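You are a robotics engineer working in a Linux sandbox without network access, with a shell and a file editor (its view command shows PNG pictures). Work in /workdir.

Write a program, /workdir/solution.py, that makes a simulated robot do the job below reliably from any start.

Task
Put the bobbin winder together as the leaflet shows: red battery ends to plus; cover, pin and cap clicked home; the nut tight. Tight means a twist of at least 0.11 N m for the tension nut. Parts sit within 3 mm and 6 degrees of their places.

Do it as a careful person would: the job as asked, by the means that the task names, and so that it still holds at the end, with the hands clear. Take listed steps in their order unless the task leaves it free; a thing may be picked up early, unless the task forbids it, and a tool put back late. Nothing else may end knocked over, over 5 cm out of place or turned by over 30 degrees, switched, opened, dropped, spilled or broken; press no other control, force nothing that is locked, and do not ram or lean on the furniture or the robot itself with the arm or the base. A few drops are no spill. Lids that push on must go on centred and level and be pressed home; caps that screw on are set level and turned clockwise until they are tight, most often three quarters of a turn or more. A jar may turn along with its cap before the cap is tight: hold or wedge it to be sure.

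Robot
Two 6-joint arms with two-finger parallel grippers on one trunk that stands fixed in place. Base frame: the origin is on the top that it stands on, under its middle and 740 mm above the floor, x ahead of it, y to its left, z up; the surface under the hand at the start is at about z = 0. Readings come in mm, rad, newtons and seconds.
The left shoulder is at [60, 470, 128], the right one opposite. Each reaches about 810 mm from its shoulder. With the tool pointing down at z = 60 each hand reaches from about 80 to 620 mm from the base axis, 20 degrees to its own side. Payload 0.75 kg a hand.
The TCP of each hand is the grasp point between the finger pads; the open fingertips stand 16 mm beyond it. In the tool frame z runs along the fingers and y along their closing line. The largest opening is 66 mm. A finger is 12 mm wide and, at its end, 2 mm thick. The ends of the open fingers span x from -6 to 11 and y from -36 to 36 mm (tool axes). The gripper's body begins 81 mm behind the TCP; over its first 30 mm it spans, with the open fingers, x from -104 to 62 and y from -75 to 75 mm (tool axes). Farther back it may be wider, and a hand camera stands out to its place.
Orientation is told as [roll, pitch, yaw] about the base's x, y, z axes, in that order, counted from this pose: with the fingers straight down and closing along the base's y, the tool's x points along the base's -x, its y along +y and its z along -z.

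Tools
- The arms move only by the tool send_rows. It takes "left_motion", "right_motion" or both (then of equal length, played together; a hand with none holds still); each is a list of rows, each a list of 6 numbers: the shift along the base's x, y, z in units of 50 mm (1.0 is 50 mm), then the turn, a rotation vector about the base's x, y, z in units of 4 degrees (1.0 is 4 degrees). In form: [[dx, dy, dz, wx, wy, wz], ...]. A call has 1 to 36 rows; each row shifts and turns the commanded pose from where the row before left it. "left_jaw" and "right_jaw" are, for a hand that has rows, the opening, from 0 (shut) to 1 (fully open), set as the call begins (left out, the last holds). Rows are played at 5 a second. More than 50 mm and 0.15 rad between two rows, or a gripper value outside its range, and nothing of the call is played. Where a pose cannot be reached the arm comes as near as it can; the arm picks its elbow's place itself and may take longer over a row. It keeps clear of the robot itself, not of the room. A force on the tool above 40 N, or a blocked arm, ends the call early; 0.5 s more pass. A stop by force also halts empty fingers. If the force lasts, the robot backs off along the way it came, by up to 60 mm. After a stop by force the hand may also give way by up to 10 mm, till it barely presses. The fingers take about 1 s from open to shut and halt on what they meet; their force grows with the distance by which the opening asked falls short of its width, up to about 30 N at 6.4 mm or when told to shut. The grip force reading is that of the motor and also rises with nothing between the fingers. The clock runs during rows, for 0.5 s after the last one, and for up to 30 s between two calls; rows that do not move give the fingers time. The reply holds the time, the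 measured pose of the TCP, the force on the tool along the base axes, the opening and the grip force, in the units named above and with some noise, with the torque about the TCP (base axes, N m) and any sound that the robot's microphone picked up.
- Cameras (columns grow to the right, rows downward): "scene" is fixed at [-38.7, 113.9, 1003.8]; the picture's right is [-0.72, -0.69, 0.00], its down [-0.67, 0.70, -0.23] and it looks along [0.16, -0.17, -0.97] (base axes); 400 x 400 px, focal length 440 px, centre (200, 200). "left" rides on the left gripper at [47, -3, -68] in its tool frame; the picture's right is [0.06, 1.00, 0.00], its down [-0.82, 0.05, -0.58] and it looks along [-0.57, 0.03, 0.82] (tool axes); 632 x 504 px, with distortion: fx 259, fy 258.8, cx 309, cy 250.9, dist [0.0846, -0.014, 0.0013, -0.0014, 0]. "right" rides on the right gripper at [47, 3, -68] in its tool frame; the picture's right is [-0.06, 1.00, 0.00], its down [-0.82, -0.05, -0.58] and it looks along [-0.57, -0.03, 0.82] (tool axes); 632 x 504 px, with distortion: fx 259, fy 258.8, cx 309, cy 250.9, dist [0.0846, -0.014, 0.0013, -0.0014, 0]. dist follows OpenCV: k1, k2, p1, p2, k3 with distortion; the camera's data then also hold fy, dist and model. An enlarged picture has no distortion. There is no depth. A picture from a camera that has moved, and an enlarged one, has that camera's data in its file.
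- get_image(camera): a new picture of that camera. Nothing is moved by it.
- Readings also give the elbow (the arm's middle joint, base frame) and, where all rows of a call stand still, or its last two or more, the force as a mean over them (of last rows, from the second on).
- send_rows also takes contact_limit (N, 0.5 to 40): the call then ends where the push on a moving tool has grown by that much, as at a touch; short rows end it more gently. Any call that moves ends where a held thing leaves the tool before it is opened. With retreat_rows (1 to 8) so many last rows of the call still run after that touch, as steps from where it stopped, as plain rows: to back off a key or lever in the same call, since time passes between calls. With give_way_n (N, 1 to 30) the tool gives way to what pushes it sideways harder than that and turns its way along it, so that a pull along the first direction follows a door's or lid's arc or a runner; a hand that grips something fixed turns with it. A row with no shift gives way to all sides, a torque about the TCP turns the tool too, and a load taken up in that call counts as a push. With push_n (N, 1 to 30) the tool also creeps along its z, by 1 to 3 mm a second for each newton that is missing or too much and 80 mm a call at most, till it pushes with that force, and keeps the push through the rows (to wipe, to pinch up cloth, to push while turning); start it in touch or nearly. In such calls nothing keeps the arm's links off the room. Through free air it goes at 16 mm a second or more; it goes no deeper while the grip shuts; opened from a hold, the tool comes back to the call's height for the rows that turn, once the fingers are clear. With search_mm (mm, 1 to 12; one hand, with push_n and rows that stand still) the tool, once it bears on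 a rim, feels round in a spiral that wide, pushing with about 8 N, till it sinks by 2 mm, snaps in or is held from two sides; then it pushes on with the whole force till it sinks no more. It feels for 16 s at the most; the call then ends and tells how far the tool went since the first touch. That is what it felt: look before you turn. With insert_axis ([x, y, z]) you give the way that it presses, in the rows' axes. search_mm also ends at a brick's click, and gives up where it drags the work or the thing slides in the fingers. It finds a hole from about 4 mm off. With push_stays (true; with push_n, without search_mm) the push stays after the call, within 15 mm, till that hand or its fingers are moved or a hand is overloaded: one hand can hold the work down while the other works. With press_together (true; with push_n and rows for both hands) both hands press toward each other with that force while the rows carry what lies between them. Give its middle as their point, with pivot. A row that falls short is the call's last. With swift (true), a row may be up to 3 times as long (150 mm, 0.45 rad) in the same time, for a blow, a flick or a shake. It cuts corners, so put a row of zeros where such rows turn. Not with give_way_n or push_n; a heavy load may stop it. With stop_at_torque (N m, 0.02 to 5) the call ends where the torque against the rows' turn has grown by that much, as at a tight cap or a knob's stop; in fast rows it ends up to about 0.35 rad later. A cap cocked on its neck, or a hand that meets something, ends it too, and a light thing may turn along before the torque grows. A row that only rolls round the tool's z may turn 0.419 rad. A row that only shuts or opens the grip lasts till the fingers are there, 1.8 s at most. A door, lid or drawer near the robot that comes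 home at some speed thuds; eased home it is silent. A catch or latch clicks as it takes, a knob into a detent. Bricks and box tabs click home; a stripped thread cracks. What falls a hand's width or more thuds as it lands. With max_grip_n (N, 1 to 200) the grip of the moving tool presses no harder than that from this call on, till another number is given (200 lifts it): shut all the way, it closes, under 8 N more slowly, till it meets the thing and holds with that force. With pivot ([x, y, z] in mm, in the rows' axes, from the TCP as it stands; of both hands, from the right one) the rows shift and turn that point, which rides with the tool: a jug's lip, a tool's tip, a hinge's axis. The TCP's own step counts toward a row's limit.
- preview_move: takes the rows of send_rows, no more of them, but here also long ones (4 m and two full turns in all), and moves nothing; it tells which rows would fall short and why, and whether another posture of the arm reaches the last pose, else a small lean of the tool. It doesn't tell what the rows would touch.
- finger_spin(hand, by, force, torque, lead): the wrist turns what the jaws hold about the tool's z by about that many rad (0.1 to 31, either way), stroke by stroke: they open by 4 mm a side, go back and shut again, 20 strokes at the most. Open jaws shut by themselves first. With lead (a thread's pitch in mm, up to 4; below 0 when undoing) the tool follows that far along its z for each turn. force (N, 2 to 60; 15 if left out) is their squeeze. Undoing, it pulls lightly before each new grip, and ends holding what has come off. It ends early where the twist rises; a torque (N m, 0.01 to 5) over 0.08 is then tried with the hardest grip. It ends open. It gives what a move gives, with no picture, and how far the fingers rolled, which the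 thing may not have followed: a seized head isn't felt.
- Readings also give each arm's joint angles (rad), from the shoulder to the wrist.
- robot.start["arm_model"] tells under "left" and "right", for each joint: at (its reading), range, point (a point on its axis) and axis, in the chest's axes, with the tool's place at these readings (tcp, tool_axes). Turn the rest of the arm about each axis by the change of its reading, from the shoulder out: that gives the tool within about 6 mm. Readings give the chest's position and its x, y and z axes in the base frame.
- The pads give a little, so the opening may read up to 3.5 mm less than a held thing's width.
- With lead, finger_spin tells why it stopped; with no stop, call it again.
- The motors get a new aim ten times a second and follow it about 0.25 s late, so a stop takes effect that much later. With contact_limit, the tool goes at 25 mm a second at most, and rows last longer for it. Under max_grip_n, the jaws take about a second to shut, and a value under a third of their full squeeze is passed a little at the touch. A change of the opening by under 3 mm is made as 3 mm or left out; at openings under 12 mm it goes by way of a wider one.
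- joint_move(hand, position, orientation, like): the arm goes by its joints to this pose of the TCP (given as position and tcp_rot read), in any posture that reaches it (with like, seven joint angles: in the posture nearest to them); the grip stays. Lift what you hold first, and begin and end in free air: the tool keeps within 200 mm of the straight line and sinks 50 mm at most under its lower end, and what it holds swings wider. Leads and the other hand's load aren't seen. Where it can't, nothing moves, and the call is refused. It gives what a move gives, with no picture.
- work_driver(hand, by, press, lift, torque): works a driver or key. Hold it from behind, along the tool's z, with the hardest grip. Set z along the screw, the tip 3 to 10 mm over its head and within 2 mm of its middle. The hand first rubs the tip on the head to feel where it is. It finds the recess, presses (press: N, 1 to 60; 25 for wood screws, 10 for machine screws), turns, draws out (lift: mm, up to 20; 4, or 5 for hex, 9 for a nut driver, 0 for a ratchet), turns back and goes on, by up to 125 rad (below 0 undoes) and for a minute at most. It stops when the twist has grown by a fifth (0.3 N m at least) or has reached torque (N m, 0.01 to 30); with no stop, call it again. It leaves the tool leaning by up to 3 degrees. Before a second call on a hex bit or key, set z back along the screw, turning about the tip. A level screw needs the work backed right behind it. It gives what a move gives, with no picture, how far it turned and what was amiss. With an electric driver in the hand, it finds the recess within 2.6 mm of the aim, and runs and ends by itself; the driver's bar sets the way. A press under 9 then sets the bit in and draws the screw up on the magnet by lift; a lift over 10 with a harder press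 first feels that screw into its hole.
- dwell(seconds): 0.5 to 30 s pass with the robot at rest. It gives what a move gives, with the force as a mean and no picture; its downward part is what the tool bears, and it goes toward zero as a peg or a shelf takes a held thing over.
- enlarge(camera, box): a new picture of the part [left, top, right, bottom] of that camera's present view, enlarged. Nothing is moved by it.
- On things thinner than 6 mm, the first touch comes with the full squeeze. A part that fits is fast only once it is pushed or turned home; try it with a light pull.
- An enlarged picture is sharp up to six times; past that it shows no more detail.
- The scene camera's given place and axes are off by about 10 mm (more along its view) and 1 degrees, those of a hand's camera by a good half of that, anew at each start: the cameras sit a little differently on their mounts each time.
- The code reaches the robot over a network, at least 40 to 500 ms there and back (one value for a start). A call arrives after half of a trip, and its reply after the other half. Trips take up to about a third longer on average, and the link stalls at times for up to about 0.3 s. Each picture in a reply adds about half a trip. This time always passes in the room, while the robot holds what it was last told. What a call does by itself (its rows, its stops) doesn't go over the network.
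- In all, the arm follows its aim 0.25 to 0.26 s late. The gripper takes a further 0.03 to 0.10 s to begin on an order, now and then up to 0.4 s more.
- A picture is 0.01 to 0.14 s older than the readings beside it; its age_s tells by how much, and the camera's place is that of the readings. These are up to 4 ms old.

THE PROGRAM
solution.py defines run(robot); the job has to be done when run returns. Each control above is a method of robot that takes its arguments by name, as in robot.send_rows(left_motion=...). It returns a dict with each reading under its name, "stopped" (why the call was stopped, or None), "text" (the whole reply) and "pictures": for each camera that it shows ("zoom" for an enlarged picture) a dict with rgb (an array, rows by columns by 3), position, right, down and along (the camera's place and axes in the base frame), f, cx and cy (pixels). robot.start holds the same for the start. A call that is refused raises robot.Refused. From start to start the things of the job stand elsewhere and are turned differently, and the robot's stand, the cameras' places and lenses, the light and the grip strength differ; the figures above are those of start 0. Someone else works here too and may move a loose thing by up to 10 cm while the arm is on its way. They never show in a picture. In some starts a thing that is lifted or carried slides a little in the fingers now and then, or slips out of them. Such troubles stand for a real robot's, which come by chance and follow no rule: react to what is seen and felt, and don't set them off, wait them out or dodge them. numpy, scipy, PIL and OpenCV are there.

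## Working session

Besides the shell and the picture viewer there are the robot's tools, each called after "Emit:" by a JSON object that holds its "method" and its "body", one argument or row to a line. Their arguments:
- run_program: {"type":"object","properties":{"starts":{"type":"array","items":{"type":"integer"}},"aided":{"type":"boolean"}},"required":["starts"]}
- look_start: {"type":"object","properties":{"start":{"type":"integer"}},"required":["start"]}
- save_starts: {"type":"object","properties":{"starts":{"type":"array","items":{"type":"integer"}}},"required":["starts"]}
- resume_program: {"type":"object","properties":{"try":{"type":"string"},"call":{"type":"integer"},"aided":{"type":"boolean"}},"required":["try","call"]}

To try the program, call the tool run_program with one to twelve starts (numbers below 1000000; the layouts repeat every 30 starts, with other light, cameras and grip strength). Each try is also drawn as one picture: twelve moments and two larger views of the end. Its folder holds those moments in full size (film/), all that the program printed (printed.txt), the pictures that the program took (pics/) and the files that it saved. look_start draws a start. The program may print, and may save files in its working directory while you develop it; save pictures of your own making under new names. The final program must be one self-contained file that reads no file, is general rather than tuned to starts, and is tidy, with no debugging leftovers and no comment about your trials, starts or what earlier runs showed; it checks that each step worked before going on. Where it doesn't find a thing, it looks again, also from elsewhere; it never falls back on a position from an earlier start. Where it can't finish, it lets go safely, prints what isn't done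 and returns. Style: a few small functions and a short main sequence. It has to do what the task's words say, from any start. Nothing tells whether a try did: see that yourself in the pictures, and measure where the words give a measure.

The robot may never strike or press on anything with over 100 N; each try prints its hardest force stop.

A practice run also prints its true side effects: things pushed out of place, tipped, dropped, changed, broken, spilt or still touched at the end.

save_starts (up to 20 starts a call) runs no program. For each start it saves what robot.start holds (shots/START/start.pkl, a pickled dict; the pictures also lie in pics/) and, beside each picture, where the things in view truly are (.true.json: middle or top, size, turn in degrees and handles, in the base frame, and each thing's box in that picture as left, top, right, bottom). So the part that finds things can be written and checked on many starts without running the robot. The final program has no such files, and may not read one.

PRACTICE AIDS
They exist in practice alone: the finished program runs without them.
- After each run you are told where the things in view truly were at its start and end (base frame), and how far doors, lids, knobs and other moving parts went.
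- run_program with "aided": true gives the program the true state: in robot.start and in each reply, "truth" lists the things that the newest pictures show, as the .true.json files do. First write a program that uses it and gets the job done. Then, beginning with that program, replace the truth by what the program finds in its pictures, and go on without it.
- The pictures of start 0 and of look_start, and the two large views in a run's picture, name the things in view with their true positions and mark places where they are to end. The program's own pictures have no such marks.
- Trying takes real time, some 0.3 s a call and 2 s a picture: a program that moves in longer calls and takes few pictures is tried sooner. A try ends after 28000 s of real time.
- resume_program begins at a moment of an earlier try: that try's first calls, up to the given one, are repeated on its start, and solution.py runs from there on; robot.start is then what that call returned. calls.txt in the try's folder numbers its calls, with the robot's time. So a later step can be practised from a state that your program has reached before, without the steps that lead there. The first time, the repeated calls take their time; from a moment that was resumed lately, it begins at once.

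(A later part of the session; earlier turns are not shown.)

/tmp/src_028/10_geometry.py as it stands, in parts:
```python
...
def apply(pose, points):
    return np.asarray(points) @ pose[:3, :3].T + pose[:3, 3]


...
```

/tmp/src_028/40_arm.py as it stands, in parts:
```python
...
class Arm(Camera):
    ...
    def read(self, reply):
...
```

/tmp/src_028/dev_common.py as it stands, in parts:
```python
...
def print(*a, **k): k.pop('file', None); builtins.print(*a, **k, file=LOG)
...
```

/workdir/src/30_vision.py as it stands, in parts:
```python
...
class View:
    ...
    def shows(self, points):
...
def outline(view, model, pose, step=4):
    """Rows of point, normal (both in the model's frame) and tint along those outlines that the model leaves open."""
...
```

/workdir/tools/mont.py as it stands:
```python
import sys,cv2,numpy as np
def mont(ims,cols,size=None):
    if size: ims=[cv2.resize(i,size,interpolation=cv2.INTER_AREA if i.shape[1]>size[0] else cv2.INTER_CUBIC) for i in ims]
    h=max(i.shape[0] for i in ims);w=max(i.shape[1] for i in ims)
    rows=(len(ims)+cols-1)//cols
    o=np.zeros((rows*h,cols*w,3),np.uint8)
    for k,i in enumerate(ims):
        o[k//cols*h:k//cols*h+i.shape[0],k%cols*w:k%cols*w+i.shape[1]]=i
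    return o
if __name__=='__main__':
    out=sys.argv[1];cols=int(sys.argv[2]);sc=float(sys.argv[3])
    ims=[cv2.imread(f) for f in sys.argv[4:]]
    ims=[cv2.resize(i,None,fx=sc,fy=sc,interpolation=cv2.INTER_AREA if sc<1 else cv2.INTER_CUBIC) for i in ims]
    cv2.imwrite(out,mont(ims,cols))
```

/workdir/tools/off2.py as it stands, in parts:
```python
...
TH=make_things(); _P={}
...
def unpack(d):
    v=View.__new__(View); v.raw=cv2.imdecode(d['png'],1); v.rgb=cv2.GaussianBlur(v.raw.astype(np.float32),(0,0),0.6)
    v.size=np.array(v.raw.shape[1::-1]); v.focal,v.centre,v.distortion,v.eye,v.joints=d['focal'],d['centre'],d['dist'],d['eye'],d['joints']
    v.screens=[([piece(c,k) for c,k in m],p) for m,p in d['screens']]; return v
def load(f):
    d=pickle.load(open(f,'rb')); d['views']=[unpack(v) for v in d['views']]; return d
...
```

```bash
cd /workdir; cat src/80_handle.py src/90_main.py; cat src/dev_common.py src/dev_full.py; cat tools/build.sh
```

```text
# ---------------------------------------------------------------- taking and setting down

SAFE_HEIGHT, TIGHT = 205, 0.11
# Where to try next, along the tool's x and y, when a part lands on the rim of its seat.
PROBES = [(0, 0), (-1.3, 0), (1.3, 0), (0, 1.2), (0, -1.2), (-2.6, 0), (2.6, 0)]


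def gripped(arm):
    return -4.5 < arm.width - arm.held.width_in(inv(arm.grip)) < 2.5


def let_go(arm, rise):
    thing, arm.held = arm.held, None
    thing.pose = arm.pose @ arm.grip
    arm.rest(5, max(thing.width_in(inv(arm.grip)), arm.width) + ROOM)
    arm.rise(rise)


def take(bench, thing, plan):
    """Picks the thing up as planned."""
    cost, arm, approach, opening, hold, fitting = plan
    if cost == np.inf:
        raise Setback(f"no grip on the {thing.name}")
    park(bench, bench.left if arm is bench.right else bench.right)
    clear = thing.height - thing.bite + thing.depth + 3
    travel(bench, arm, shift(z=clear + 14) @ thing.pose @ approach, min(OPEN, opening + 16))
    if not measure(bench, arm, thing):
        raise bench.lose(thing, "is not where it was")
    goal = thing.pose @ approach
    arm.move(shift(z=clear + 9) @ goal, opening=opening)
    arm.settle(shift(z=clear + 9) @ goal, (0, 0, TIP_Z), 1.2)
    on_floor = apply(goal, [(0, 0, TIP_Z)])[0, 2] < bench.floor(goal[None, :3, 3])[0] + 1.5
    arm.lower(goal, (0, 0, TIP_Z), (clear + 1, 2, 0, -1.5, -3, -4.5)[:6 if on_floor else 3], clear, 3.5)
    arm.rest(6, 0, max_grip_n=thing.squeeze)
    miss = change(arm.pose, goal)[:3] @ arm.pose[:3, :3]
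    arm.held, arm.grip, arm.tries = thing, shift(miss[0], 0, miss[2]) @ inv(hold), 2 * fitting
    if not gripped(arm):
        let_go(arm, clear + 15)
        raise bench.lose(thing, "was not caught")
    arm.rise(70 if thing.name == "pin" else 30)


def carry(bench, arm, places, rise):
    """Brings the held part to rise above the best of places and measures it in the hand; returns that place."""
    cost, place = best_likeness(bench, arm, arm.held, inv(arm.grip), places, rise)
    if cost == np.inf:
        raise Setback(f"the {arm.held.name} cannot be brought there as it is held")
    hovers = [shift(z=rise + extra) @ place @ inv(arm.grip) for extra in (25, 12, 0)]
    travel(bench, arm, next(pose for pose in hovers if arm.solve(pose, 0.5) is not None))
    if not (gripped(arm) and measure_held(bench, arm)) and arm.tries:
        raise Setback(f"the {arm.held.name} sits badly in the hand")
    return place


def insert(arm, place, lead, high, low=-7):
    """Lowers the held part past the rim, lead above place, till it stops less than high above place, or reaches low."""
    tip, tool = arm.grip[:3, 3], place @ inv(arm.grip)
    stops = np.r_[lead + np.array([4, 0.5, -0.8, -2, -3.3, -5]), np.arange(lead - 8, 12, -7), 10, 7, 4, 1.5, -1, -3, -5, -7]
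    stops = np.r_[stops[stops > low], low]
    for probe in PROBES:
        goal = shift(*apply(turn(z=yaw_of(tool)), (*probe, 0))) @ tool
        arm.move(shift(z=lead + 11) @ goal, 4)
        arm.settle(shift(z=lead + 11) @ goal, tip)
        borne = arm.lower(goal, tip, stops, lead + 3, np.where((stops > lead - 9) & (arm.held.name != "pin"), 3.8, 7))
        if change(goal, arm.pose)[2] < high:
            return borne or low > 0
        arm.rise(lead + 8 - change(goal, arm.pose)[2])
    return False


def set_down(bench, arm):
    """Sets the held part down where the left arm can take it well."""
    thing = arm.held
    places = cheapest((cost + best_likeness(bench, arm, thing, inv(arm.grip), places, 30)[0], places)
                      for cost, places in relay_places(bench, thing))
    if not places:
        raise Setback(f"no room to set the {thing.name} down")
    place = carry(bench, arm, places, 15)
    arm.move(shift(z=20) @ place @ inv(arm.grip))
    arm.lower(place @ inv(arm.grip), arm.grip[:3, 3], (12, 4, *np.arange(1, -8, -1.5)), 3, 4)
    let_go(arm, thing.height + 20)
    thing.pose = levelled(thing.pose, place[2, 3])


def stand_in_spool(bench, arm):
    """The pin cannot stand by itself, so it is put down in the spool."""
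    pin, spool = arm.held, bench.things["spool"]
    require([spool])
    place = inv(spool.pose) @ carry(bench, arm, likenesses(pin, spool.pose), 72)
    arm.move(shift(z=72) @ spool.pose @ place @ inv(arm.grip))
    if not measure(bench, arm, spool):
        raise bench.lose(spool, "is not where it was")
    if not insert(arm, spool.pose @ place, spool.height, 20, 2):
        raise Setback("the pin does not go into the spool")
    let_go(arm, 40)
    pin.pose = spool.pose


def take_for_relay(bench, thing):
    """Picks the thing up to bring it nearer, or else a part that keeps the fingers from it."""
    if thing.name == "pin":
        spool = bench.things["spool"]
        require([spool])
        plan = min((plan_grip(bench, arm, thing, likenesses(thing, spool.pose), 72) for arm in bench.arms), key=lambda p: p.cost)
        ready = max(plan_fit(bench, spool).cost, plan.cost) < 6 + 2 * bench.variety
        return take(bench, thing, plan) if ready else take_for_relay(bench, spool)
    if plan := plan_relay(bench, thing):
        return take(bench, thing, plan)
    loose = [part for part in bench.standing(thing) if part in bench.parts and part.seat is None and part.name != "pin"]
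    for other in sorted(loose, key=lambda part: distance(apply(part.pose, part.cloud), thing.pose[:3, 3]).min())[:3]:
        pose, other.pose = other.pose, None
        helps, other.pose = plan_relay(bench, thing), pose
        if helps and (plan := plan_relay(bench, other)):
            return take(bench, other, plan)
    raise Setback(f"no way to move the {thing.name}")


# ---------------------------------------------------------------- fitting

def tighten(arm):
    """Turns the held nut on in small steps till it is well past tight or the fingers slip; tells if it is tight."""
    torques = []
    while len(torques) < 40 and not (len(torques) > 5 and np.mean(torques[-6:]) > TIGHT + 0.08):
        arm.roll(arm.aim[5] + 0.035)
        torques.append(arm.torque)
    print("   tighten", np.array(torques), arm.reply["left_grip_force"])
    return np.mean(torques[-6 if len(torques) < 40 else -16:]) > TIGHT + 0.03


def screw(arm):
    """Runs the held nut down stroke by stroke and tightens it."""
    def regrip(angle):
        arm.send([arm.aim] * 4, arm.held.width + 7)
        arm.roll(angle)
        arm.send([arm.aim] * 5, 0, max_grip_n=200)

    for _ in range(14):
        free = arm.roll(2.9, stop_at_torque=0.08)
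        print("   stroke", arm.joints[5], (arm.pose @ arm.grip)[:3, 3], arm.torque, arm.reply["left_force"], arm.width)
        if not free:
            arm.rest()
            regrip(min(arm.aim[5], 1))
            if tighten(arm):
                return
        regrip(-2.9)
    raise Setback("the nut does not get tight")


def click_home(arm, place):
    """Presses the held part till it clicks; where the fingers slide on it, their tips press on its top."""
    part, grip = arm.held, arm.grip
    arm.rest(5, 0, max_grip_n=200)
    arm.press(place @ inv(grip), grip[:3, 3], 28)
    if not arm.heard and part.name != "cap":
        let_go(arm, part.height - part.bite + part.depth + 20)
        top = apply(place, (0, 0, part.height)) - apply(arm.pose, (PAD_X, 0, TIP_Z))
        goal = shift(*top) @ arm.pose
        arm.move(shift(z=14) @ goal, opening=0)
        arm.settle(shift(z=14) @ goal, (PAD_X, 0, TIP_Z))
        arm.lower(goal, (PAD_X, 0, TIP_Z), (9, 6, 3, 0, -3), 8)
        arm.press(goal, (PAD_X, 0, TIP_Z), 32)
        arm.rise(20)
    if not arm.heard:
        raise Setback(f"the {part.name} did not click")


def fit_part(bench, arm):
    """Brings the held part to its seat, lowers it there and fastens it."""
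    part, body = arm.held, bench.body
    point, lead, high = SEATS[part.name]
    try:
        seat = inv(body.pose) @ carry(bench, arm, seats(bench, part), lead + 15)
    finally:
        arm.tries -= 1
    arm.move(shift(z=lead + 16) @ body.pose @ seat @ inv(arm.grip))
    if not measure_body(bench, arm, point):
        raise bench.lose(body, "is not where it was")
    place, arm.heard = body.pose @ seat, ""
    # The fingertips reach below the second disc, and must stop short of the first.
    low = max(1, 1.5 - apply(inv(arm.grip), (0, 0, TIP_Z))[2]) if part.name == "second disc" else -7
    if not insert(arm, place, lead, high, low):
        raise Setback(f"the {part.name} does not go into its seat")
    try:
        if part.name in ("cover", "pin", "cap"):
            click_home(arm, place)
        if part.name == "nut":
            screw(arm)
    finally:
        if arm.held:
            let_go(arm, lead + 25)
    part.pose = place
    if not measure(bench, arm, part, 4, 0.2):
        raise bench.lose(part, "is not in its seat")
    print("   seat off", (inv(place) @ part.pose)[:3, 3])
    part.seat, part.pose = seat, place
    if part.name == "nut" and not measure_body(bench, arm, point):
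        bench.put(body, None)


def drag_body(bench, arm):
    """Pulls the body by its stud toward the middle of the arm's reach."""
    body, cloud = bench.body, bench.cloud(bench.body, *[part for part in bench.parts if part.seat is not None])
    home = np.arctan2(*np.subtract((220, 300), apply(body.pose, (*STUD, 0))[1::-1]))
    ways = [turn(z=home + a)[:3, 0] for a in (0, 0.4, -0.4, 0.8, -0.8)]
    way = max(ways, key=lambda way: min(20, body.model[0].gap(apply(inv(shift(*40 * way) @ body.pose), cloud)).min()))
    bite = (*STUD, max([46] + [p.seat[2, 3] + p.height for p in bench.parts if p.seat is not None and SEATS[p.name][0][:2] == STUD]) + 4)
    grips = [turn(z=home) @ turn(y=lean * DEG) @ turn(z=side * np.pi / 2) @ DOWN @ shift(-PAD_X, 0, -TIP_Z)
             for lean in (0, 8, 16, 24, -12) for side in (-1, 1)]
    cost, best = best_pose(bench, arm, [shift(*apply(body.pose, bite)) @ grip for grip in grips], bench.cloud(body), 30, 60)
    if cost == np.inf:
        raise Setback("the body is out of reach")
    travel(bench, arm, shift(*apply(body.pose, (*STUD, 105))) @ grips[best], 30)
    if not measure_body(bench, arm, (*STUD, DECK)):
        raise bench.lose(body, "is not where it was")
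    goal = shift(*apply(body.pose, bite)) @ grips[best]
    arm.move(shift(z=95 - bite[2]) @ goal)
    arm.lower(goal, (0, 0, TIP_Z), (87 - bite[2], 5, 0), 86 - bite[2])
    arm.rest(5, 0, max_grip_n=200)
    try:
        bench.variety += 1
        bench.put(body, None)
        arm.move(shift(*45 * way) @ arm.pose, 2.5)
    finally:
        arm.rest(2)
        arm.rest(5, 30)
        arm.rise(SAFE_HEIGHT - arm.pose[2, 3])


# ---------------------------------------------------------------- the job

def back_off(bench):
    """Lifts the hands clear, and notes any part that has left the fingers."""
    for arm in bench.arms:
        if arm.held and arm.width < 2.5:
            thing, arm.held = arm.held, None
            thing.pose = arm.pose @ arm.grip
            print(bench.lose(thing, "has slipped out"))
        if arm.pose[2, 3] < SAFE_HEIGHT - 15:
            arm.rise(SAFE_HEIGHT - arm.pose[2, 3])


def advance(bench, part):
    """Takes the next step toward fitting the part."""
    holder, nut = next((arm for arm in bench.arms if arm.held), None), bench.things["nut"]
    search(bench, [bench.body])
    require([bench.body] if holder else [bench.body, part])
    if holder and holder.tries:
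        fit_part(bench, holder)
    elif holder:
        (stand_in_spool if holder.held.name == "pin" else set_down)(bench, holder)
    elif nut.seat is None and not (within_reach(bench, part) and within_reach(bench, nut)):
        drag_body(bench, bench.left)
    elif (plan := plan_fit(bench, part)).cost < 8 + 3 * bench.variety:
        take(bench, part, plan)
    else:
        bench.variety += 0.5
        take_for_relay(bench, part)


def install(bench, part):
    """Works on the part till it is fitted, trying things a little differently after each setback."""
    bench.variety, shaken = 0, part.pose is None
    while part.seat is None:
        if bench.variety > 10:
            raise Setback(f"the {part.name} could not be fitted")
        try:
            if shaken:
                back_off(bench)
                search(bench, [bench.body])
                search(bench, [other for other in bench.parts if other.seat is None])
            shaken = False
            advance(bench, part)
        except (Setback, bench.left.robot.Refused) as setback:
            print(f"Trying again: {setback}.")
            bench.variety, shaken = bench.variety + 1, True


def run(robot):
    bench = Bench(robot)
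    try:
        survey(bench)
        for part in bench.parts:
            install(bench, part)
        print("The bobbin winder is put together.")
    except Setback as setback:
        print(f"Stopped: {setback}. Not fitted:", ", ".join(part.name for part in bench.parts if part.seat is None))
    back_off(bench)
    park_both(bench)


# ================================================================ dev only
import pickle, time, sys, traceback, collections, builtins
np.set_printoptions(precision=2, suppress=True, linewidth=200)
SHOT = [0]; NOW = [0]; CALLS = [0]
LOG = open('log.txt', 'w', buffering=1)
def print(*a, **k): k.pop('file', None); builtins.print(*a, **k, file=LOG)
say = builtins.print
def N(v): return '(' + ','.join(f'{x:.1f}'.replace('-0.0', '0').replace('.0', '') for x in v) + ')'
def pack(v): return dict(png=cv2.imencode('.png', v.raw)[1], focal=v.focal, centre=v.centre, dist=v.distortion, eye=v.eye, joints=getattr(v, 'joints', None), screens=[([(p.colour, p.corners) for p in m], pose) for m, pose in v.screens])
def overlay(view, items, label=''):
    im = np.ascontiguousarray(view.raw[..., ::-1]).copy()
    im = (255 * (im / 255.) ** .8).astype(np.uint8)
    for model, pose, col in items:
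        rows = outline(view, model, pose, 5)
        P = apply(pose, rows[:, :3]); ok = view.shows(P)
        for u in view.project(P[ok]): cv2.circle(im, tuple(np.round(u * 8).astype(int)), 5, col, -1, cv2.LINE_AA, 3)
    cv2.putText(im, label, (5, 18), 0, .55, (0, 255, 255), 1, cv2.LINE_AA)
    return im
_vi = View.__init__
def vi(self, picture): _vi(self, picture); self.raw = np.asarray(picture['rgb'])
View.__init__ = vi
FITS = []
_fit = fit
def fit(views, model, guess, doubt, *a, **k):
    r = _fit(views, model, guess, doubt, *a, **k); FITS.append((views, model, guess, r)); return r
def traced(name):
    f = globals()[name]
    def g(*a, **k):
        before = [x.pose for x in a if isinstance(x, Thing)]; FITS.clear(); t = time.process_time()
        cam = [x for x in a if isinstance(x, Camera)]; cam = cam[0] if cam else a[0].scene; held = cam.held; r = f(*a, **k)
        if FITS:
            views, model, guess, (pose, q, H) = FITS[-1] if name in ('sight', 'measure_body') else max(FITS, key=lambda x: x[3][1])
            th = [x for x in a if isinstance(x, Thing)]
            th = th[0].name if th else held.name if name == 'measure_held' else ''
            if name == 'measure': guess = before[0]
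            SHOT[0] += 1; d = change(np.eye(4), inv(guess) @ pose); d[3:] /= DEG
            print(f'  [{SHOT[0]:03d}] {name} {cam.name[0]} {th} q={q:.2f} at {N(pose[:3, 3])} tilt {np.degrees(np.arccos(min(1, pose[2, 2]))):.1f} d={N(d)}')
            pickle.dump(dict(kind=name, thing=th, arm=cam.name, views=[pack(v) for v in views], guess=guess, pose=pose, q=q, tool=getattr(cam, 'pose', None), before=before, marks=[(t.name, t.pose) for t in a[0].things.values()] if isinstance(a[0], Bench) else None), open(f'f{SHOT[0]:03d}.pkl', 'wb'))
            cv2.imwrite(f'f{SHOT[0]:03d}.jpg', overlay(views[-1], [(model, pose, (255, 0, 255))], f'{SHOT[0]} {name} {th} {q:.2f}'))
        return r
    globals()[name] = g
for n in ('calibrate_camera', 'calibrate_scene', 'sight', 'measure', 'measure_held', 'measure_body'): traced(n)
_snap = snap; TILE = [0]
def snap(bench, camera, thing, around=None):
    v = _snap(bench, camera, thing, around)
    if thing is None:
        TILE[0] += 1; pickle.dump(dict(view=pack(v), around=around, cam=camera.name, marks=[(t.name, t.pose) for t in bench.things.values()]), open(f't{TILE[0]:03d}.pkl', 'wb'))
    return v
def noted(name, show=lambda a, r: ''):
    f = globals()[name]
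    def g(*a, **k):
        r = f(*a, **k); print(f'{name}', *[x.name for x in a if isinstance(x, (Thing, Camera))], show(a, r), f't={NOW[0]:.0f} cpu={time.process_time():.0f} call={CALLS[0]}'); return r
    globals()[name] = g
def where(ths): return [(t.name, None if t.pose is None else t.pose[:3, 3].round().tolist()) for t in ths]
noted('search_large', lambda a, r: where(a[2])); noted('search_small', lambda a, r: where(a[2])); noted('calibrate_arms', lambda a, r: (r, round(calibrate_joints(a[0]), 1) if a[0].sightings else 0))
noted('set_down'); noted('drag_body'); noted('install'); noted('survey')
_take = take
def take(bench, thing, plan):
    if plan.approach is not None: print('take', 'fit' if plan.fitting else 'relay', plan.arm.name, thing.name, round(plan.cost, 1), 'lean', round(np.degrees(np.arccos(min(1, -(thing.pose @ plan.approach)[2, 2])))), f't={NOW[0]:.0f} cpu={time.process_time():.0f}')
    return _take(bench, thing, plan)
_read = Arm.read
def read(self, reply):
    _read(self, reply); NOW[0] = reply['time_s']
    extra = [l for l in reply.get('text', '').split('\n') if not l.startswith(('left', 'right', 'chest', 'time_s', 'stops so far')) or 'short' in l]
    if extra and reply is not self.robot.start: print('    !', self.name[0], round(reply['time_s']), CALLS[0], extra)
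Arm.read = read
NAMES = {'body': 'winder body', 'tray': 'tray', 'leaflet': 'leaflet', 'cover': 'cover', 'spool': 'thread', 'cap': 'cap', 'spring': 'spring', 'nut': 'nut', 'rest': 'rest', 'pin': 'pin', 'bobbin': 'large bobbin'}
def truth_of(robot, name, k=0):
    t = [t for t in robot.start.get('truth', []) if name in t['name']]
    return t[k] if len(t) > k else None
def compare(bench, robot):
    o = []
    for n, tn in NAMES.items():
        t, th = truth_of(robot, tn), bench.things[n]
        if th.pose is None: o.append(f'{n} LOST')
        elif t:
            d = apply(th.pose, (0, 0, th.height / 2)) - t['centre'] - (*(bench.tray.pose[:2, 3] - truth_of(robot, 'tray')['centre'][:2]), 0)
            if norm(d) > 9: o.append(f'{n} {d.round()}')
    return o
def state(bench):
    return dict(things={n: (t.pose, t.seat) for n, t in bench.things.items()}, eye=bench.scene.plain.eye, extra={k: v for k, v in vars(bench).items() if isinstance(v, (np.ndarray, int, float))},
                arms=[(a.errors, a.mount, a.told_mount, a.aim, a.joints, a.held and a.held.name, a.grip, a.tries) for a in (bench.left, bench.right)])
def checkpoint(bench): pickle.dump(state(bench), open(f's{CALLS[0]:04d}.pkl', 'wb'))
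def restore(bench, path):
    s = pickle.load(open(path, 'rb')); bench.scene.plain.eye = s['eye']; vars(bench).update(s['extra'])
    for n, (p, seat) in s['things'].items(): bench.things[n].pose, bench.things[n].seat = p, seat
    for a, v in zip((bench.left, bench.right), s['arms']):
        a.errors, a.mount, a.told_mount, a.aim, a.joints, h, a.grip, a.tries = v; a.held = h and bench.things[h]
def saving(name):
    f = globals()[name]
    def g(bench, *a, **k): checkpoint(bench); print(f'-- {name}', *[x.name for x in a if isinstance(x, Thing)], 'call', CALLS[0], f't={NOW[0]:.0f}'); return f(bench, *a, **k)
    globals()[name] = g
for n in ('advance',): saving(n)
_lower = Arm.lower
def lower(self, goal, point, *a, **k):
    log = []; mv = self.send
    def m(*b, **c): mv(*b, **c); log.append(np.r_[change(goal @ shift(*point), self.pose @ shift(*point))[:3], self.load])
    self.send = m
    try: r = _lower(self, goal, point, *a, **k)
    finally:
        del self.send
        print('    lower', self.name[0], ' '.join(f'({l[0]:.1f},{l[1]:.1f},{l[2]:.1f}|{l[3]:.0f})' for l in log))
    return r
Arm.lower = lower
_gr = gripped
def gripped(arm):
    print('    width', arm.width, arm.held.width, arm.reply[arm.name + '_grip_force']); return _gr(arm)
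_Si = Setback.__init__
SAID = []
def si(self, *a):
    _Si(self, *a); print('SETBACK', *a)
    if a not in SAID[-2:] and 'was stopped' not in a[0]: say(f'{NOW[0]:.0f}s c{CALLS[0]}', *a)
    SAID.append(a)
Setback.__init__ = si
LIMIT = [5400]; SPENT = collections.Counter(); COUNT = collections.Counter()
class Timed:
    def __init__(self, robot): self._r = robot; self.t0 = time.time()
    def __getattr__(self, n):
        f = getattr(self._r, n)
        if n in ('start', 'Refused'): return f
        def g(**k):
            t = time.time(); CALLS[0] += 1
            if t - self.t0 > LIMIT[0]: raise TimeoutError
            try: return f(**k)
            finally: SPENT[n] += time.time() - t; COUNT[n] += 1
        return g
    def report(self): print('  real', round(time.time() - self.t0), 'cpu', round(time.process_time()), 'sim', NOW[0], {k: (COUNT[k], round(v)) for k, v in SPENT.items()})

_run = run
def run(robot):
    robot = Timed(robot)
    try: _run(robot)
    except Exception as e:
        print(traceback.format_exc()); say('failed', repr(e))
    robot.report()
#!/bin/bash
# build.sh [dev tail]: joins src/[0-9]*.py (and the dev files) into solution.py
cd /workdir
if [ -n "$1" ]; then cat src/[0-9]*.py src/dev_common.py src/dev_$1.py > solution.py; else cat src/[0-9]*.py > solution.py; fi
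python -m py_compile solution.py && wc -l solution.py
```

```bash
cd /workdir; cat tools/off2.py tools/sub.py; cat /tmp/h7.py; ls runs | tail -20
```

```text
"""offline helpers: loads the core source and saved fits"""
import glob,pickle,sys,numpy as np,cv2
src=''.join(open(f).read() for f in sorted(glob.glob('/workdir/src/[0-9]*.py')))
exec(src,globals())
np.set_printoptions(precision=2,suppress=True,linewidth=200)
TH=make_things(); _P={}
def piece(c,k):
    key=(c,k.tobytes())
    if key not in _P: _P[key]=Piece(c,k)
    return _P[key]
def unpack(d):
    v=View.__new__(View); v.raw=cv2.imdecode(d['png'],1); v.rgb=cv2.GaussianBlur(v.raw.astype(np.float32),(0,0),0.6)
    v.size=np.array(v.raw.shape[1::-1]); v.focal,v.centre,v.distortion,v.eye,v.joints=d['focal'],d['centre'],d['dist'],d['eye'],d['joints']
    v.screens=[([piece(c,k) for c,k in m],p) for m,p in d['screens']]; return v
def load(f):
    d=pickle.load(open(f,'rb')); d['views']=[unpack(v) for v in d['views']]; return d
def overlay(view,items,label='',hide=True):
    im=np.ascontiguousarray(view.raw[...,::-1]).copy(); im=(255*(im/255.)**.8).astype(np.uint8)
    for model,pose,col in items:
        rows=outline(view,model,pose,5); P=apply(pose,rows[:,:3]); ok=view.shows(P) if hide else view.inside(view.project(P))
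        for u in view.project(P[ok]): cv2.circle(im,tuple(np.round(u*8).astype(int)),6,col,-1,cv2.LINE_AA,3)
    cv2.putText(im,label,(5,18),0,.55,(0,255,255),1,cv2.LINE_AA); return im
sys.path.insert(0,'/workdir/tools'); from mont import mont
def sub(f,a,b,n=1):
    f='/workdir/src/'+f; s=open(f).read(); assert a in s,(f,a); open(f,'w').write(s.replace(a,b) if n==0 else s.replace(a,b,n))
def between(f,a,b,new):
    f='/workdir/src/'+f; s=open(f).read(); i=s.index(a); j=s.index(b,i+1) if b else len(s); open(f,'w').write(s[:i]+new+s[j:])
exec(open('/workdir/tools/off2.py').read())
POSTS={SOCKET:(3.7,134,1.4),STUD:(3,84,float(sys.argv[2])),SPINDLE:(3,62,float(sys.argv[2]))}
ims=[]; want=sys.argv[1].split(',')
for f in sorted(glob.glob('/workdir/runs/028_start*/f*.pkl')):
    d=pickle.load(open(f,'rb'))
    if d['thing'] not in want or d['arm']!='left' or d['kind'] not in('measure','measure_held'): continue
    b=dict(d['marks'])['body']; key=SEATS[d['thing']][0][:2]; r,top,bev=POSTS[key]; g=b@shift(*key,top)
    if norm(d['pose'][:2,3]-g[:2,3])>12: continue
    v=unpack(d['views'][-1]); th=TH[d['thing']]
    v.screens=[(m,p) for m,p in v.screens if not (len(m)==1 and abs(m[0].corners[:,2].max()-98)<.1) and len(m)<20]+[(th.model,d['pose'])]
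    if not v.shows(g[None,:3,3]).all(): continue
    model=[lathe('metal',[(r,-14),(r,-bev),(r-bev,0)]),bore(r-bev,0,'metal')]
    if d['kind']=='measure_held' and len(sys.argv)>3: continue
    gs=[g]+candidates(v,model,[g],square(3.5,0.5),2)
    p,q,_=best_fit([v],model,[shift(*s)@g for s in square(1.5,1.5)],(1,1,.1,.01,.01,.001),(5,3,2))
    u=v.project(apply(p,(0,0,-4)))
    im=cv2.resize(cv2.getRectSubPix(overlay(v,[(model,p,(255,0,255))]),(80,80),(float(u[0]),float(u[1]))),(200,200),interpolation=cv2.INTER_CUBIC)
    o=(p-g)[:2,3]; cv2.putText(im,f'{f[-11:-9]} {q:.2f} {o[0]:.1f},{o[1]:.1f}',(5,18),0,.55,(0,255,255),2); ims.append(im)
print(len(ims)); cv2.imwrite('/tmp/m.png',mont(ims[:35],7))
027_start14
027_start17
027_start19
027_start2
027_start21
027_start3
027_start5
027_start7
028_start30
028_start31
028_start32
028_start33
028_start34
028_start35
028_start36
028_start37
028_start38
028_start39
028_start40
028_start41
```

```bash
cd /workdir; grep -n -E "pin|spool" runs/028_start30/log.txt | head -50 | cut -c1-220; cat /tmp/h3.py
```

```text
23:  [019] measure s pin q=0.82 at (275,-235.1,8) tilt 0.0 d=(-4.5,-2.6,0,0,0,0)
32:  [028] measure s spool q=0.52 at (353.8,-263.8,0) tilt 0.0 d=(0.4,-0.9,0,0,0,0)
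33:search_small scene [('first battery', [152.0, -51.0, 8.0]), ('second battery', [97.0, -52.0, 8.0]), ('cover', [123.0, -192.0, 8.0]), ('pin', [275.0, -235.0, 8.0]), ('rest', [278.0, -105.0, 15.0]), ('spool', [354.0, -2
151:-- advance pin call 348 t=626
152:take relay right spool 2.0 lean 0 t=626 cpu=80
153:  [057] measure r spool q=0.51 at (351.8,-262.8,0.1) tilt 0.0 d=(-2,1,0.1,0,0,0)
156:-- advance pin call 359 t=653
159:  [058] measure_held r spool q=0.67 at (241.4,32.6,39.4) tilt 0.4 d=(-1.2,0.4,2.9,-0.2,-0.7,0)
162:-- advance pin call 370 t=682
163:take relay right pin 1.3 lean 0 t=682 cpu=81
164:  [059] measure r pin q=0.68 at (278.4,-240.8,8) tilt 0.0 d=(5.7,3.4,0,0,0,0)
167:-- advance pin call 379 t=703
170:  [060] measure_held r pin q=1.00 at (241.8,35.6,87.4) tilt 0.6 d=(-0.2,0.3,3.2,-0.3,-0.5,0)
171:  [061] measure r spool q=0.74 at (241.3,34.4,0) tilt 0.0 d=(-0.7,1.6,0,0,0,0)
173:-- advance pin call 403 t=743
174:take fit left pin 0.9 lean 0 t=743 cpu=82
175:  [062] measure l pin q=0.33 at (231.3,46.6,0) tilt 0.0 d=(15.6,2.5,0,0,0,0)
176:SETBACK the pin is not where it was
177:Trying again: the pin is not where it was.
178:  [063] measure s pin q=0.11 at (283.4,-235.6,8) tilt 0.0 d=(-4,5.7,0,0,0,0)
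179:  [064] measure s pin q=0.29 at (245.9,6.6,0) tilt 0.0 d=(-4,3.1,0,0,0,0)
180:search_small scene [('pin', None)] t=765 cpu=88 call=432
181:  [065] measure r pin q=0.09 at (282.3,-235.8,8) tilt 0.0 d=(-3.7,4.6,0,0,0,0)
182:search_small right [('pin', None)] t=784 cpu=93 call=450
183:search_small right [('pin', None)] t=801 cpu=96 call=460
184:  [066] measure r pin q=0.40 at (314.2,-260,8) tilt 0.0 d=(-0.1,3.3,0,0,0,0)
185:search_small right [('pin', None)] t=820 cpu=99 call=472
186:search_small right [('pin', None)] t=832 cpu=102 call=485
187:  [067] measure l pin q=0.00 at (279.7,-234.6,8) tilt 0.0 d=(-5,2,0,0,0,0)
188:  [068] measure l pin q=0.95 at (422.6,212.2,0) tilt 0.0 d=(-6.6,0.2,0,0,0,0)
189:search_small left [('pin', [423.0, 212.0, -0.0])] t=850 cpu=109 call=509
190:-- advance pin call 511 t=869
191:take relay left spool 1.1 lean 0 t=869 cpu=110
192:  [069] measure l spool q=0.56 at (241.7,34.1,0.2) tilt 0.0 d=(-0.5,-0.2,0.2,0,0,0)
195:-- advance pin call 520 t=888
198:  [070] measure_held l spool q=0.77 at (241.5,35.8,41.1) tilt 0.6 d=(-1.3,-0.2,1.2,0.1,-0.6,-0.1)
201:-- advance pin call 530 t=907
202:take relay left spool 1.2 lean 0 t=907 cpu=113
203:  [071] measure l spool q=0.61 at (240.4,36.4,0.2) tilt 0.0 d=(-0.9,-0.2,0.2,0,0,0)
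206:-- advance pin call 539 t=925
209:  [072] measure_held l spool q=0.71 at (265,37.3,41.6) tilt 0.2 d=(-1,-1.9,1.4,-0.1,0,-0.1)
212:-- advance pin call 548 t=947
213:take relay left spool 1.1 lean 0 t=947 cpu=115
214:  [073] measure l spool q=0.57 at (264.3,37.5,0.1) tilt 0.0 d=(0.7,-1.7,0.1,0,0,0)
217:-- advance pin call 558 t=968
220:  [074] measure_held l spool q=0.72 at (241.6,38.5,39.4) tilt 0.7 d=(2.1,-1.9,0.8,-0.2,-0.2,0)
223:-- advance pin call 568 t=990
224:take relay left spool 1.3 lean 0 t=990 cpu=118
225:  [075] measure l spool q=0.51 at (241.7,37.7,0.1) tilt 0.0 d=(1.8,-0.4,0.1,0,0,0)
228:-- advance pin call 579 t=1010
exec(open('/workdir/tools/off2.py').read())
ims=[]
for x in sys.argv[1:]:
    d=load(f'/workdir/runs/{x}.pkl'); v=d['views'][-1]; th=TH[d['thing'] or 'body']; g=inv(d['tool'])@d['pose']
    print(x,d['thing'],round(d['q'],2),apply(g,(0,0,th.bite)),'guess',apply(inv(d['tool'])@d['guess'],(0,0,th.bite)),'scale',v.scale(d['pose'][:3,3]).round(1))
    U=v.project(apply(d['pose'],th.corners)); c=(U.min(0)+U.max(0))/2; h=int(np.ptp(U,axis=0).max()*.65)+5; k=350/(2*h)
    im=cv2.resize(cv2.getRectSubPix(np.ascontiguousarray((255*(v.raw[...,::-1]/255.)**.8).astype(np.uint8)),(2*h,2*h),(float(c[0]),float(c[1]))),(350,350),interpolation=cv2.INTER_CUBIC)
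    rows=outline(v,th.model,d['pose'],4); P=apply(d['pose'],rows[:,:3])
    for u in v.project(P[v.shows(P)]): cv2.circle(im,tuple(np.round(((u-c+h)*k-.5)*8).astype(int)),6,(255,0,255),-1,cv2.LINE_AA,3)
    cv2.putText(im,x[-7:],(5,18),0,.55,(0,255,255),1); ims.append(im)
cv2.imwrite('/tmp/m.png',mont(ims,4))
```

```bash
cd /workdir; python tools/mont.py /tmp/m.png 2 0.8 runs/028_start30/f062.jpg runs/028_start30/f068.jpg
```

```text
(no output)
```

View /tmp/m.png

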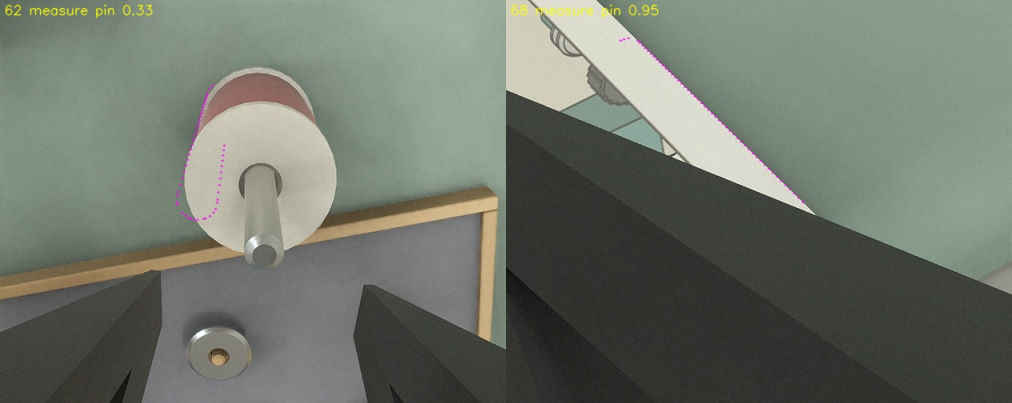

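```bash
cd /workdir; cat > /tmp/h10.py <<'E'
exec(open('/workdir/tools/off2.py').read())
import collections
R=collections.defaultdict(list)
for f in sorted(glob.glob('/workdir/runs/028_start*/f*.pkl')):
    d=pickle.load(open(f,'rb'))
    if d['kind']!='measure': continue
    v=unpack(d['views'][-1]); th=TH[d['thing']]
    rows=outline(v,th.model,d['pose']); sh=v.shows(apply(d['pose'],rows[:,:3]+.3*rows[:,3:6])).mean()
    k='scene' if d['arm']=='scene' else 'seat' if d['pose'][2,3]>30 else 'hand'
    R[k,d['thing']].append((sh,d['q'],f[-11:-4]))
for k in sorted(R):
    l=sorted(R[k]); print(k,len(l),'med %.2f'%np.median([x[0] for x in l]),' '.join('%.2f/%.2f@%s'%x for x in l[:4]))
E
time python /tmp/h10.py
```

```text
('hand', 'bobbin') 22 med 1.00 1.00/0.58@41/f097 1.00/0.67@34/f119 1.00/0.71@33/f095 1.00/0.73@33/f093
('hand', 'cap') 20 med 1.00 0.88/0.97@32/f069 1.00/0.03@30/f029 1.00/0.03@32/f032 1.00/0.05@30/f030
('hand', 'cover') 28 med 0.85 0.00/0.00@31/f033 0.46/0.23@31/f034 0.60/0.89@36/f041 0.69/0.85@31/f035
('hand', 'first battery') 20 med 1.00 0.27/0.94@39/f031 1.00/0.53@38/f033 1.00/0.71@31/f036 1.00/0.76@33/f037
('hand', 'first disc') 13 med 0.98 0.96/0.75@31/f075 0.96/0.80@33/f074 0.97/0.81@32/f075 0.97/0.76@36/f070
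('hand', 'nut') 24 med 1.00 1.00/0.05@33/f032 1.00/0.59@41/f090 1.00/0.60@38/f080 1.00/0.61@39/f085
('hand', 'pin') 28 med 0.76 0.04/0.00@30/f067 0.34/0.95@30/f068 0.48/0.76@39/f057 0.49/0.78@37/f055
('hand', 'rest') 15 med 1.00 1.00/0.39@35/f054 1.00/0.45@33/f062 1.00/0.53@41/f060 1.00/0.54@34/f066
('hand', 'second battery') 25 med 1.00 0.81/0.94@39/f032 0.93/0.89@33/f031 1.00/0.70@38/f039 1.00/0.76@41/f037
('hand', 'second disc') 16 med 1.00 0.96/0.72@34/f096 0.97/0.86@31/f079 0.97/0.78@33/f078 0.97/0.55@32/f079
('hand', 'spool') 52 med 1.00 0.92/0.69@33/f057 0.92/0.85@39/f056 0.92/0.74@30/f061 0.92/0.73@41/f053
('hand', 'spring') 29 med 1.00 0.49/0.18@34/f034 0.60/0.16@34/f035 0.73/0.00@38/f088 0.96/0.69@32/f034
('scene', 'bobbin') 12 med 1.00 1.00/0.90@38/f026 1.00/0.91@30/f026 1.00/0.91@36/f026 1.00/0.92@41/f026
('scene', 'cap') 22 med 1.00 0.59/0.78@34/f027 0.77/0.84@38/f027 0.93/0.93@40/f028 0.97/0.80@39/f028
('scene', 'cover') 17 med 1.00 0.27/1.00@38/f018 0.39/0.98@32/f018 0.45/0.99@30/f018 0.66/0.94@39/f018
('scene', 'first battery') 12 med 1.00 0.03/0.00@39/f016 0.56/0.90@34/f016 0.81/0.95@37/f016 1.00/0.82@40/f017
('scene', 'first disc') 12 med 1.00 0.80/0.69@39/f022 0.94/0.66@38/f022 1.00/0.34@41/f022 1.00/0.62@30/f022
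('scene', 'nut') 17 med 1.00 1.00/0.11@33/f025 1.00/0.12@34/f025 1.00/0.12@39/f025 1.00/0.13@38/f025
('scene', 'pin') 14 med 0.78 0.70/0.29@30/f064 0.76/0.79@34/f019 0.76/0.79@36/f019 0.76/0.76@41/f019
('scene', 'rest') 12 med 1.00 1.00/0.84@39/f020 1.00/0.84@38/f020 1.00/0.85@30/f020 1.00/0.86@32/f020
('scene', 'second battery') 13 med 1.00 0.00/0.00@33/f017 0.00/0.00@34/f017 0.00/0.00@37/f017 0.00/0.00@39/f017
('scene', 'second disc') 12 med 1.00 0.00/0.00@39/f023 0.94/0.66@38/f023 1.00/0.56@30/f023 1.00/0.58@41/f023
('scene', 'spool') 12 med 1.00 0.89/0.56@39/f029 1.00/0.52@30/f028 1.00/0.63@35/f028 1.00/0.66@34/f030
('scene', 'spring') 36 med 1.00 0.00/0.00@39/f024 0.41/0.69@38/f084 0.41/0.50@38/f032 0.46/0.76@38/f087
('seat', 'bobbin') 11 med 0.95 0.94/0.98@40/f098 0.94/0.99@35/f100 0.94/1.00@34/f122 0.94/0.97@38/f105
('seat', 'cap') 11 med 0.94 0.92/0.94@41/f071 0.93/0.89@39/f072 0.93/0.87@32/f074 0.94/0.87@31/f074
('seat', 'cover') 13 med 0.86 0.81/1.00@40/f048 0.83/0.96@41/f048 0.83/0.98@39/f053 0.83/1.00@33/f052
('seat', 'first battery') 12 med 0.90 0.79/0.93@30/f039 0.85/0.86@31/f039 0.88/0.88@41/f036 0.89/0.82@33/f040
('seat', 'first disc') 11 med 0.88 0.86/0.86@33/f077 0.87/0.70@40/f075 0.87/0.92@39/f076 0.87/0.88@31/f078
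('seat', 'nut') 11 med 0.97 0.95/0.83@33/f091 0.96/0.79@38/f098 0.96/0.75@39/f090 0.96/0.80@34/f115
('seat', 'pin') 11 med 0.82 0.78/0.86@34/f065 0.79/0.90@33/f061 0.81/0.69@41/f057 0.81/0.93@38/f059
('seat', 'rest') 11 med 0.90 0.63/1.00@40/f061 0.73/0.96@34/f069 0.88/0.99@41/f063 0.89/1.00@36/f059
('seat', 'second battery') 12 med 0.90 0.82/0.90@30/f045 0.87/0.87@36/f040 0.89/0.88@34/f048 0.89/0.87@40/f042
('seat', 'second disc') 11 med 0.88 0.87/0.86@39/f080 0.87/0.88@38/f079 0.88/0.90@35/f081 0.88/0.83@40/f079
('seat', 'spool') 11 med 0.96 0.94/0.75@39/f068 0.96/0.80@41/f067 0.96/0.63@33/f069 0.96/0.59@40/f065
('seat', 'spring') 11 med 0.82 0.65/0.62@34/f109 0.79/0.77@41/f087 0.79/0.77@36/f085 0.79/0.72@40/f085
real	0m9.913s
user	0m8.720s
sys	0m0.628s
```

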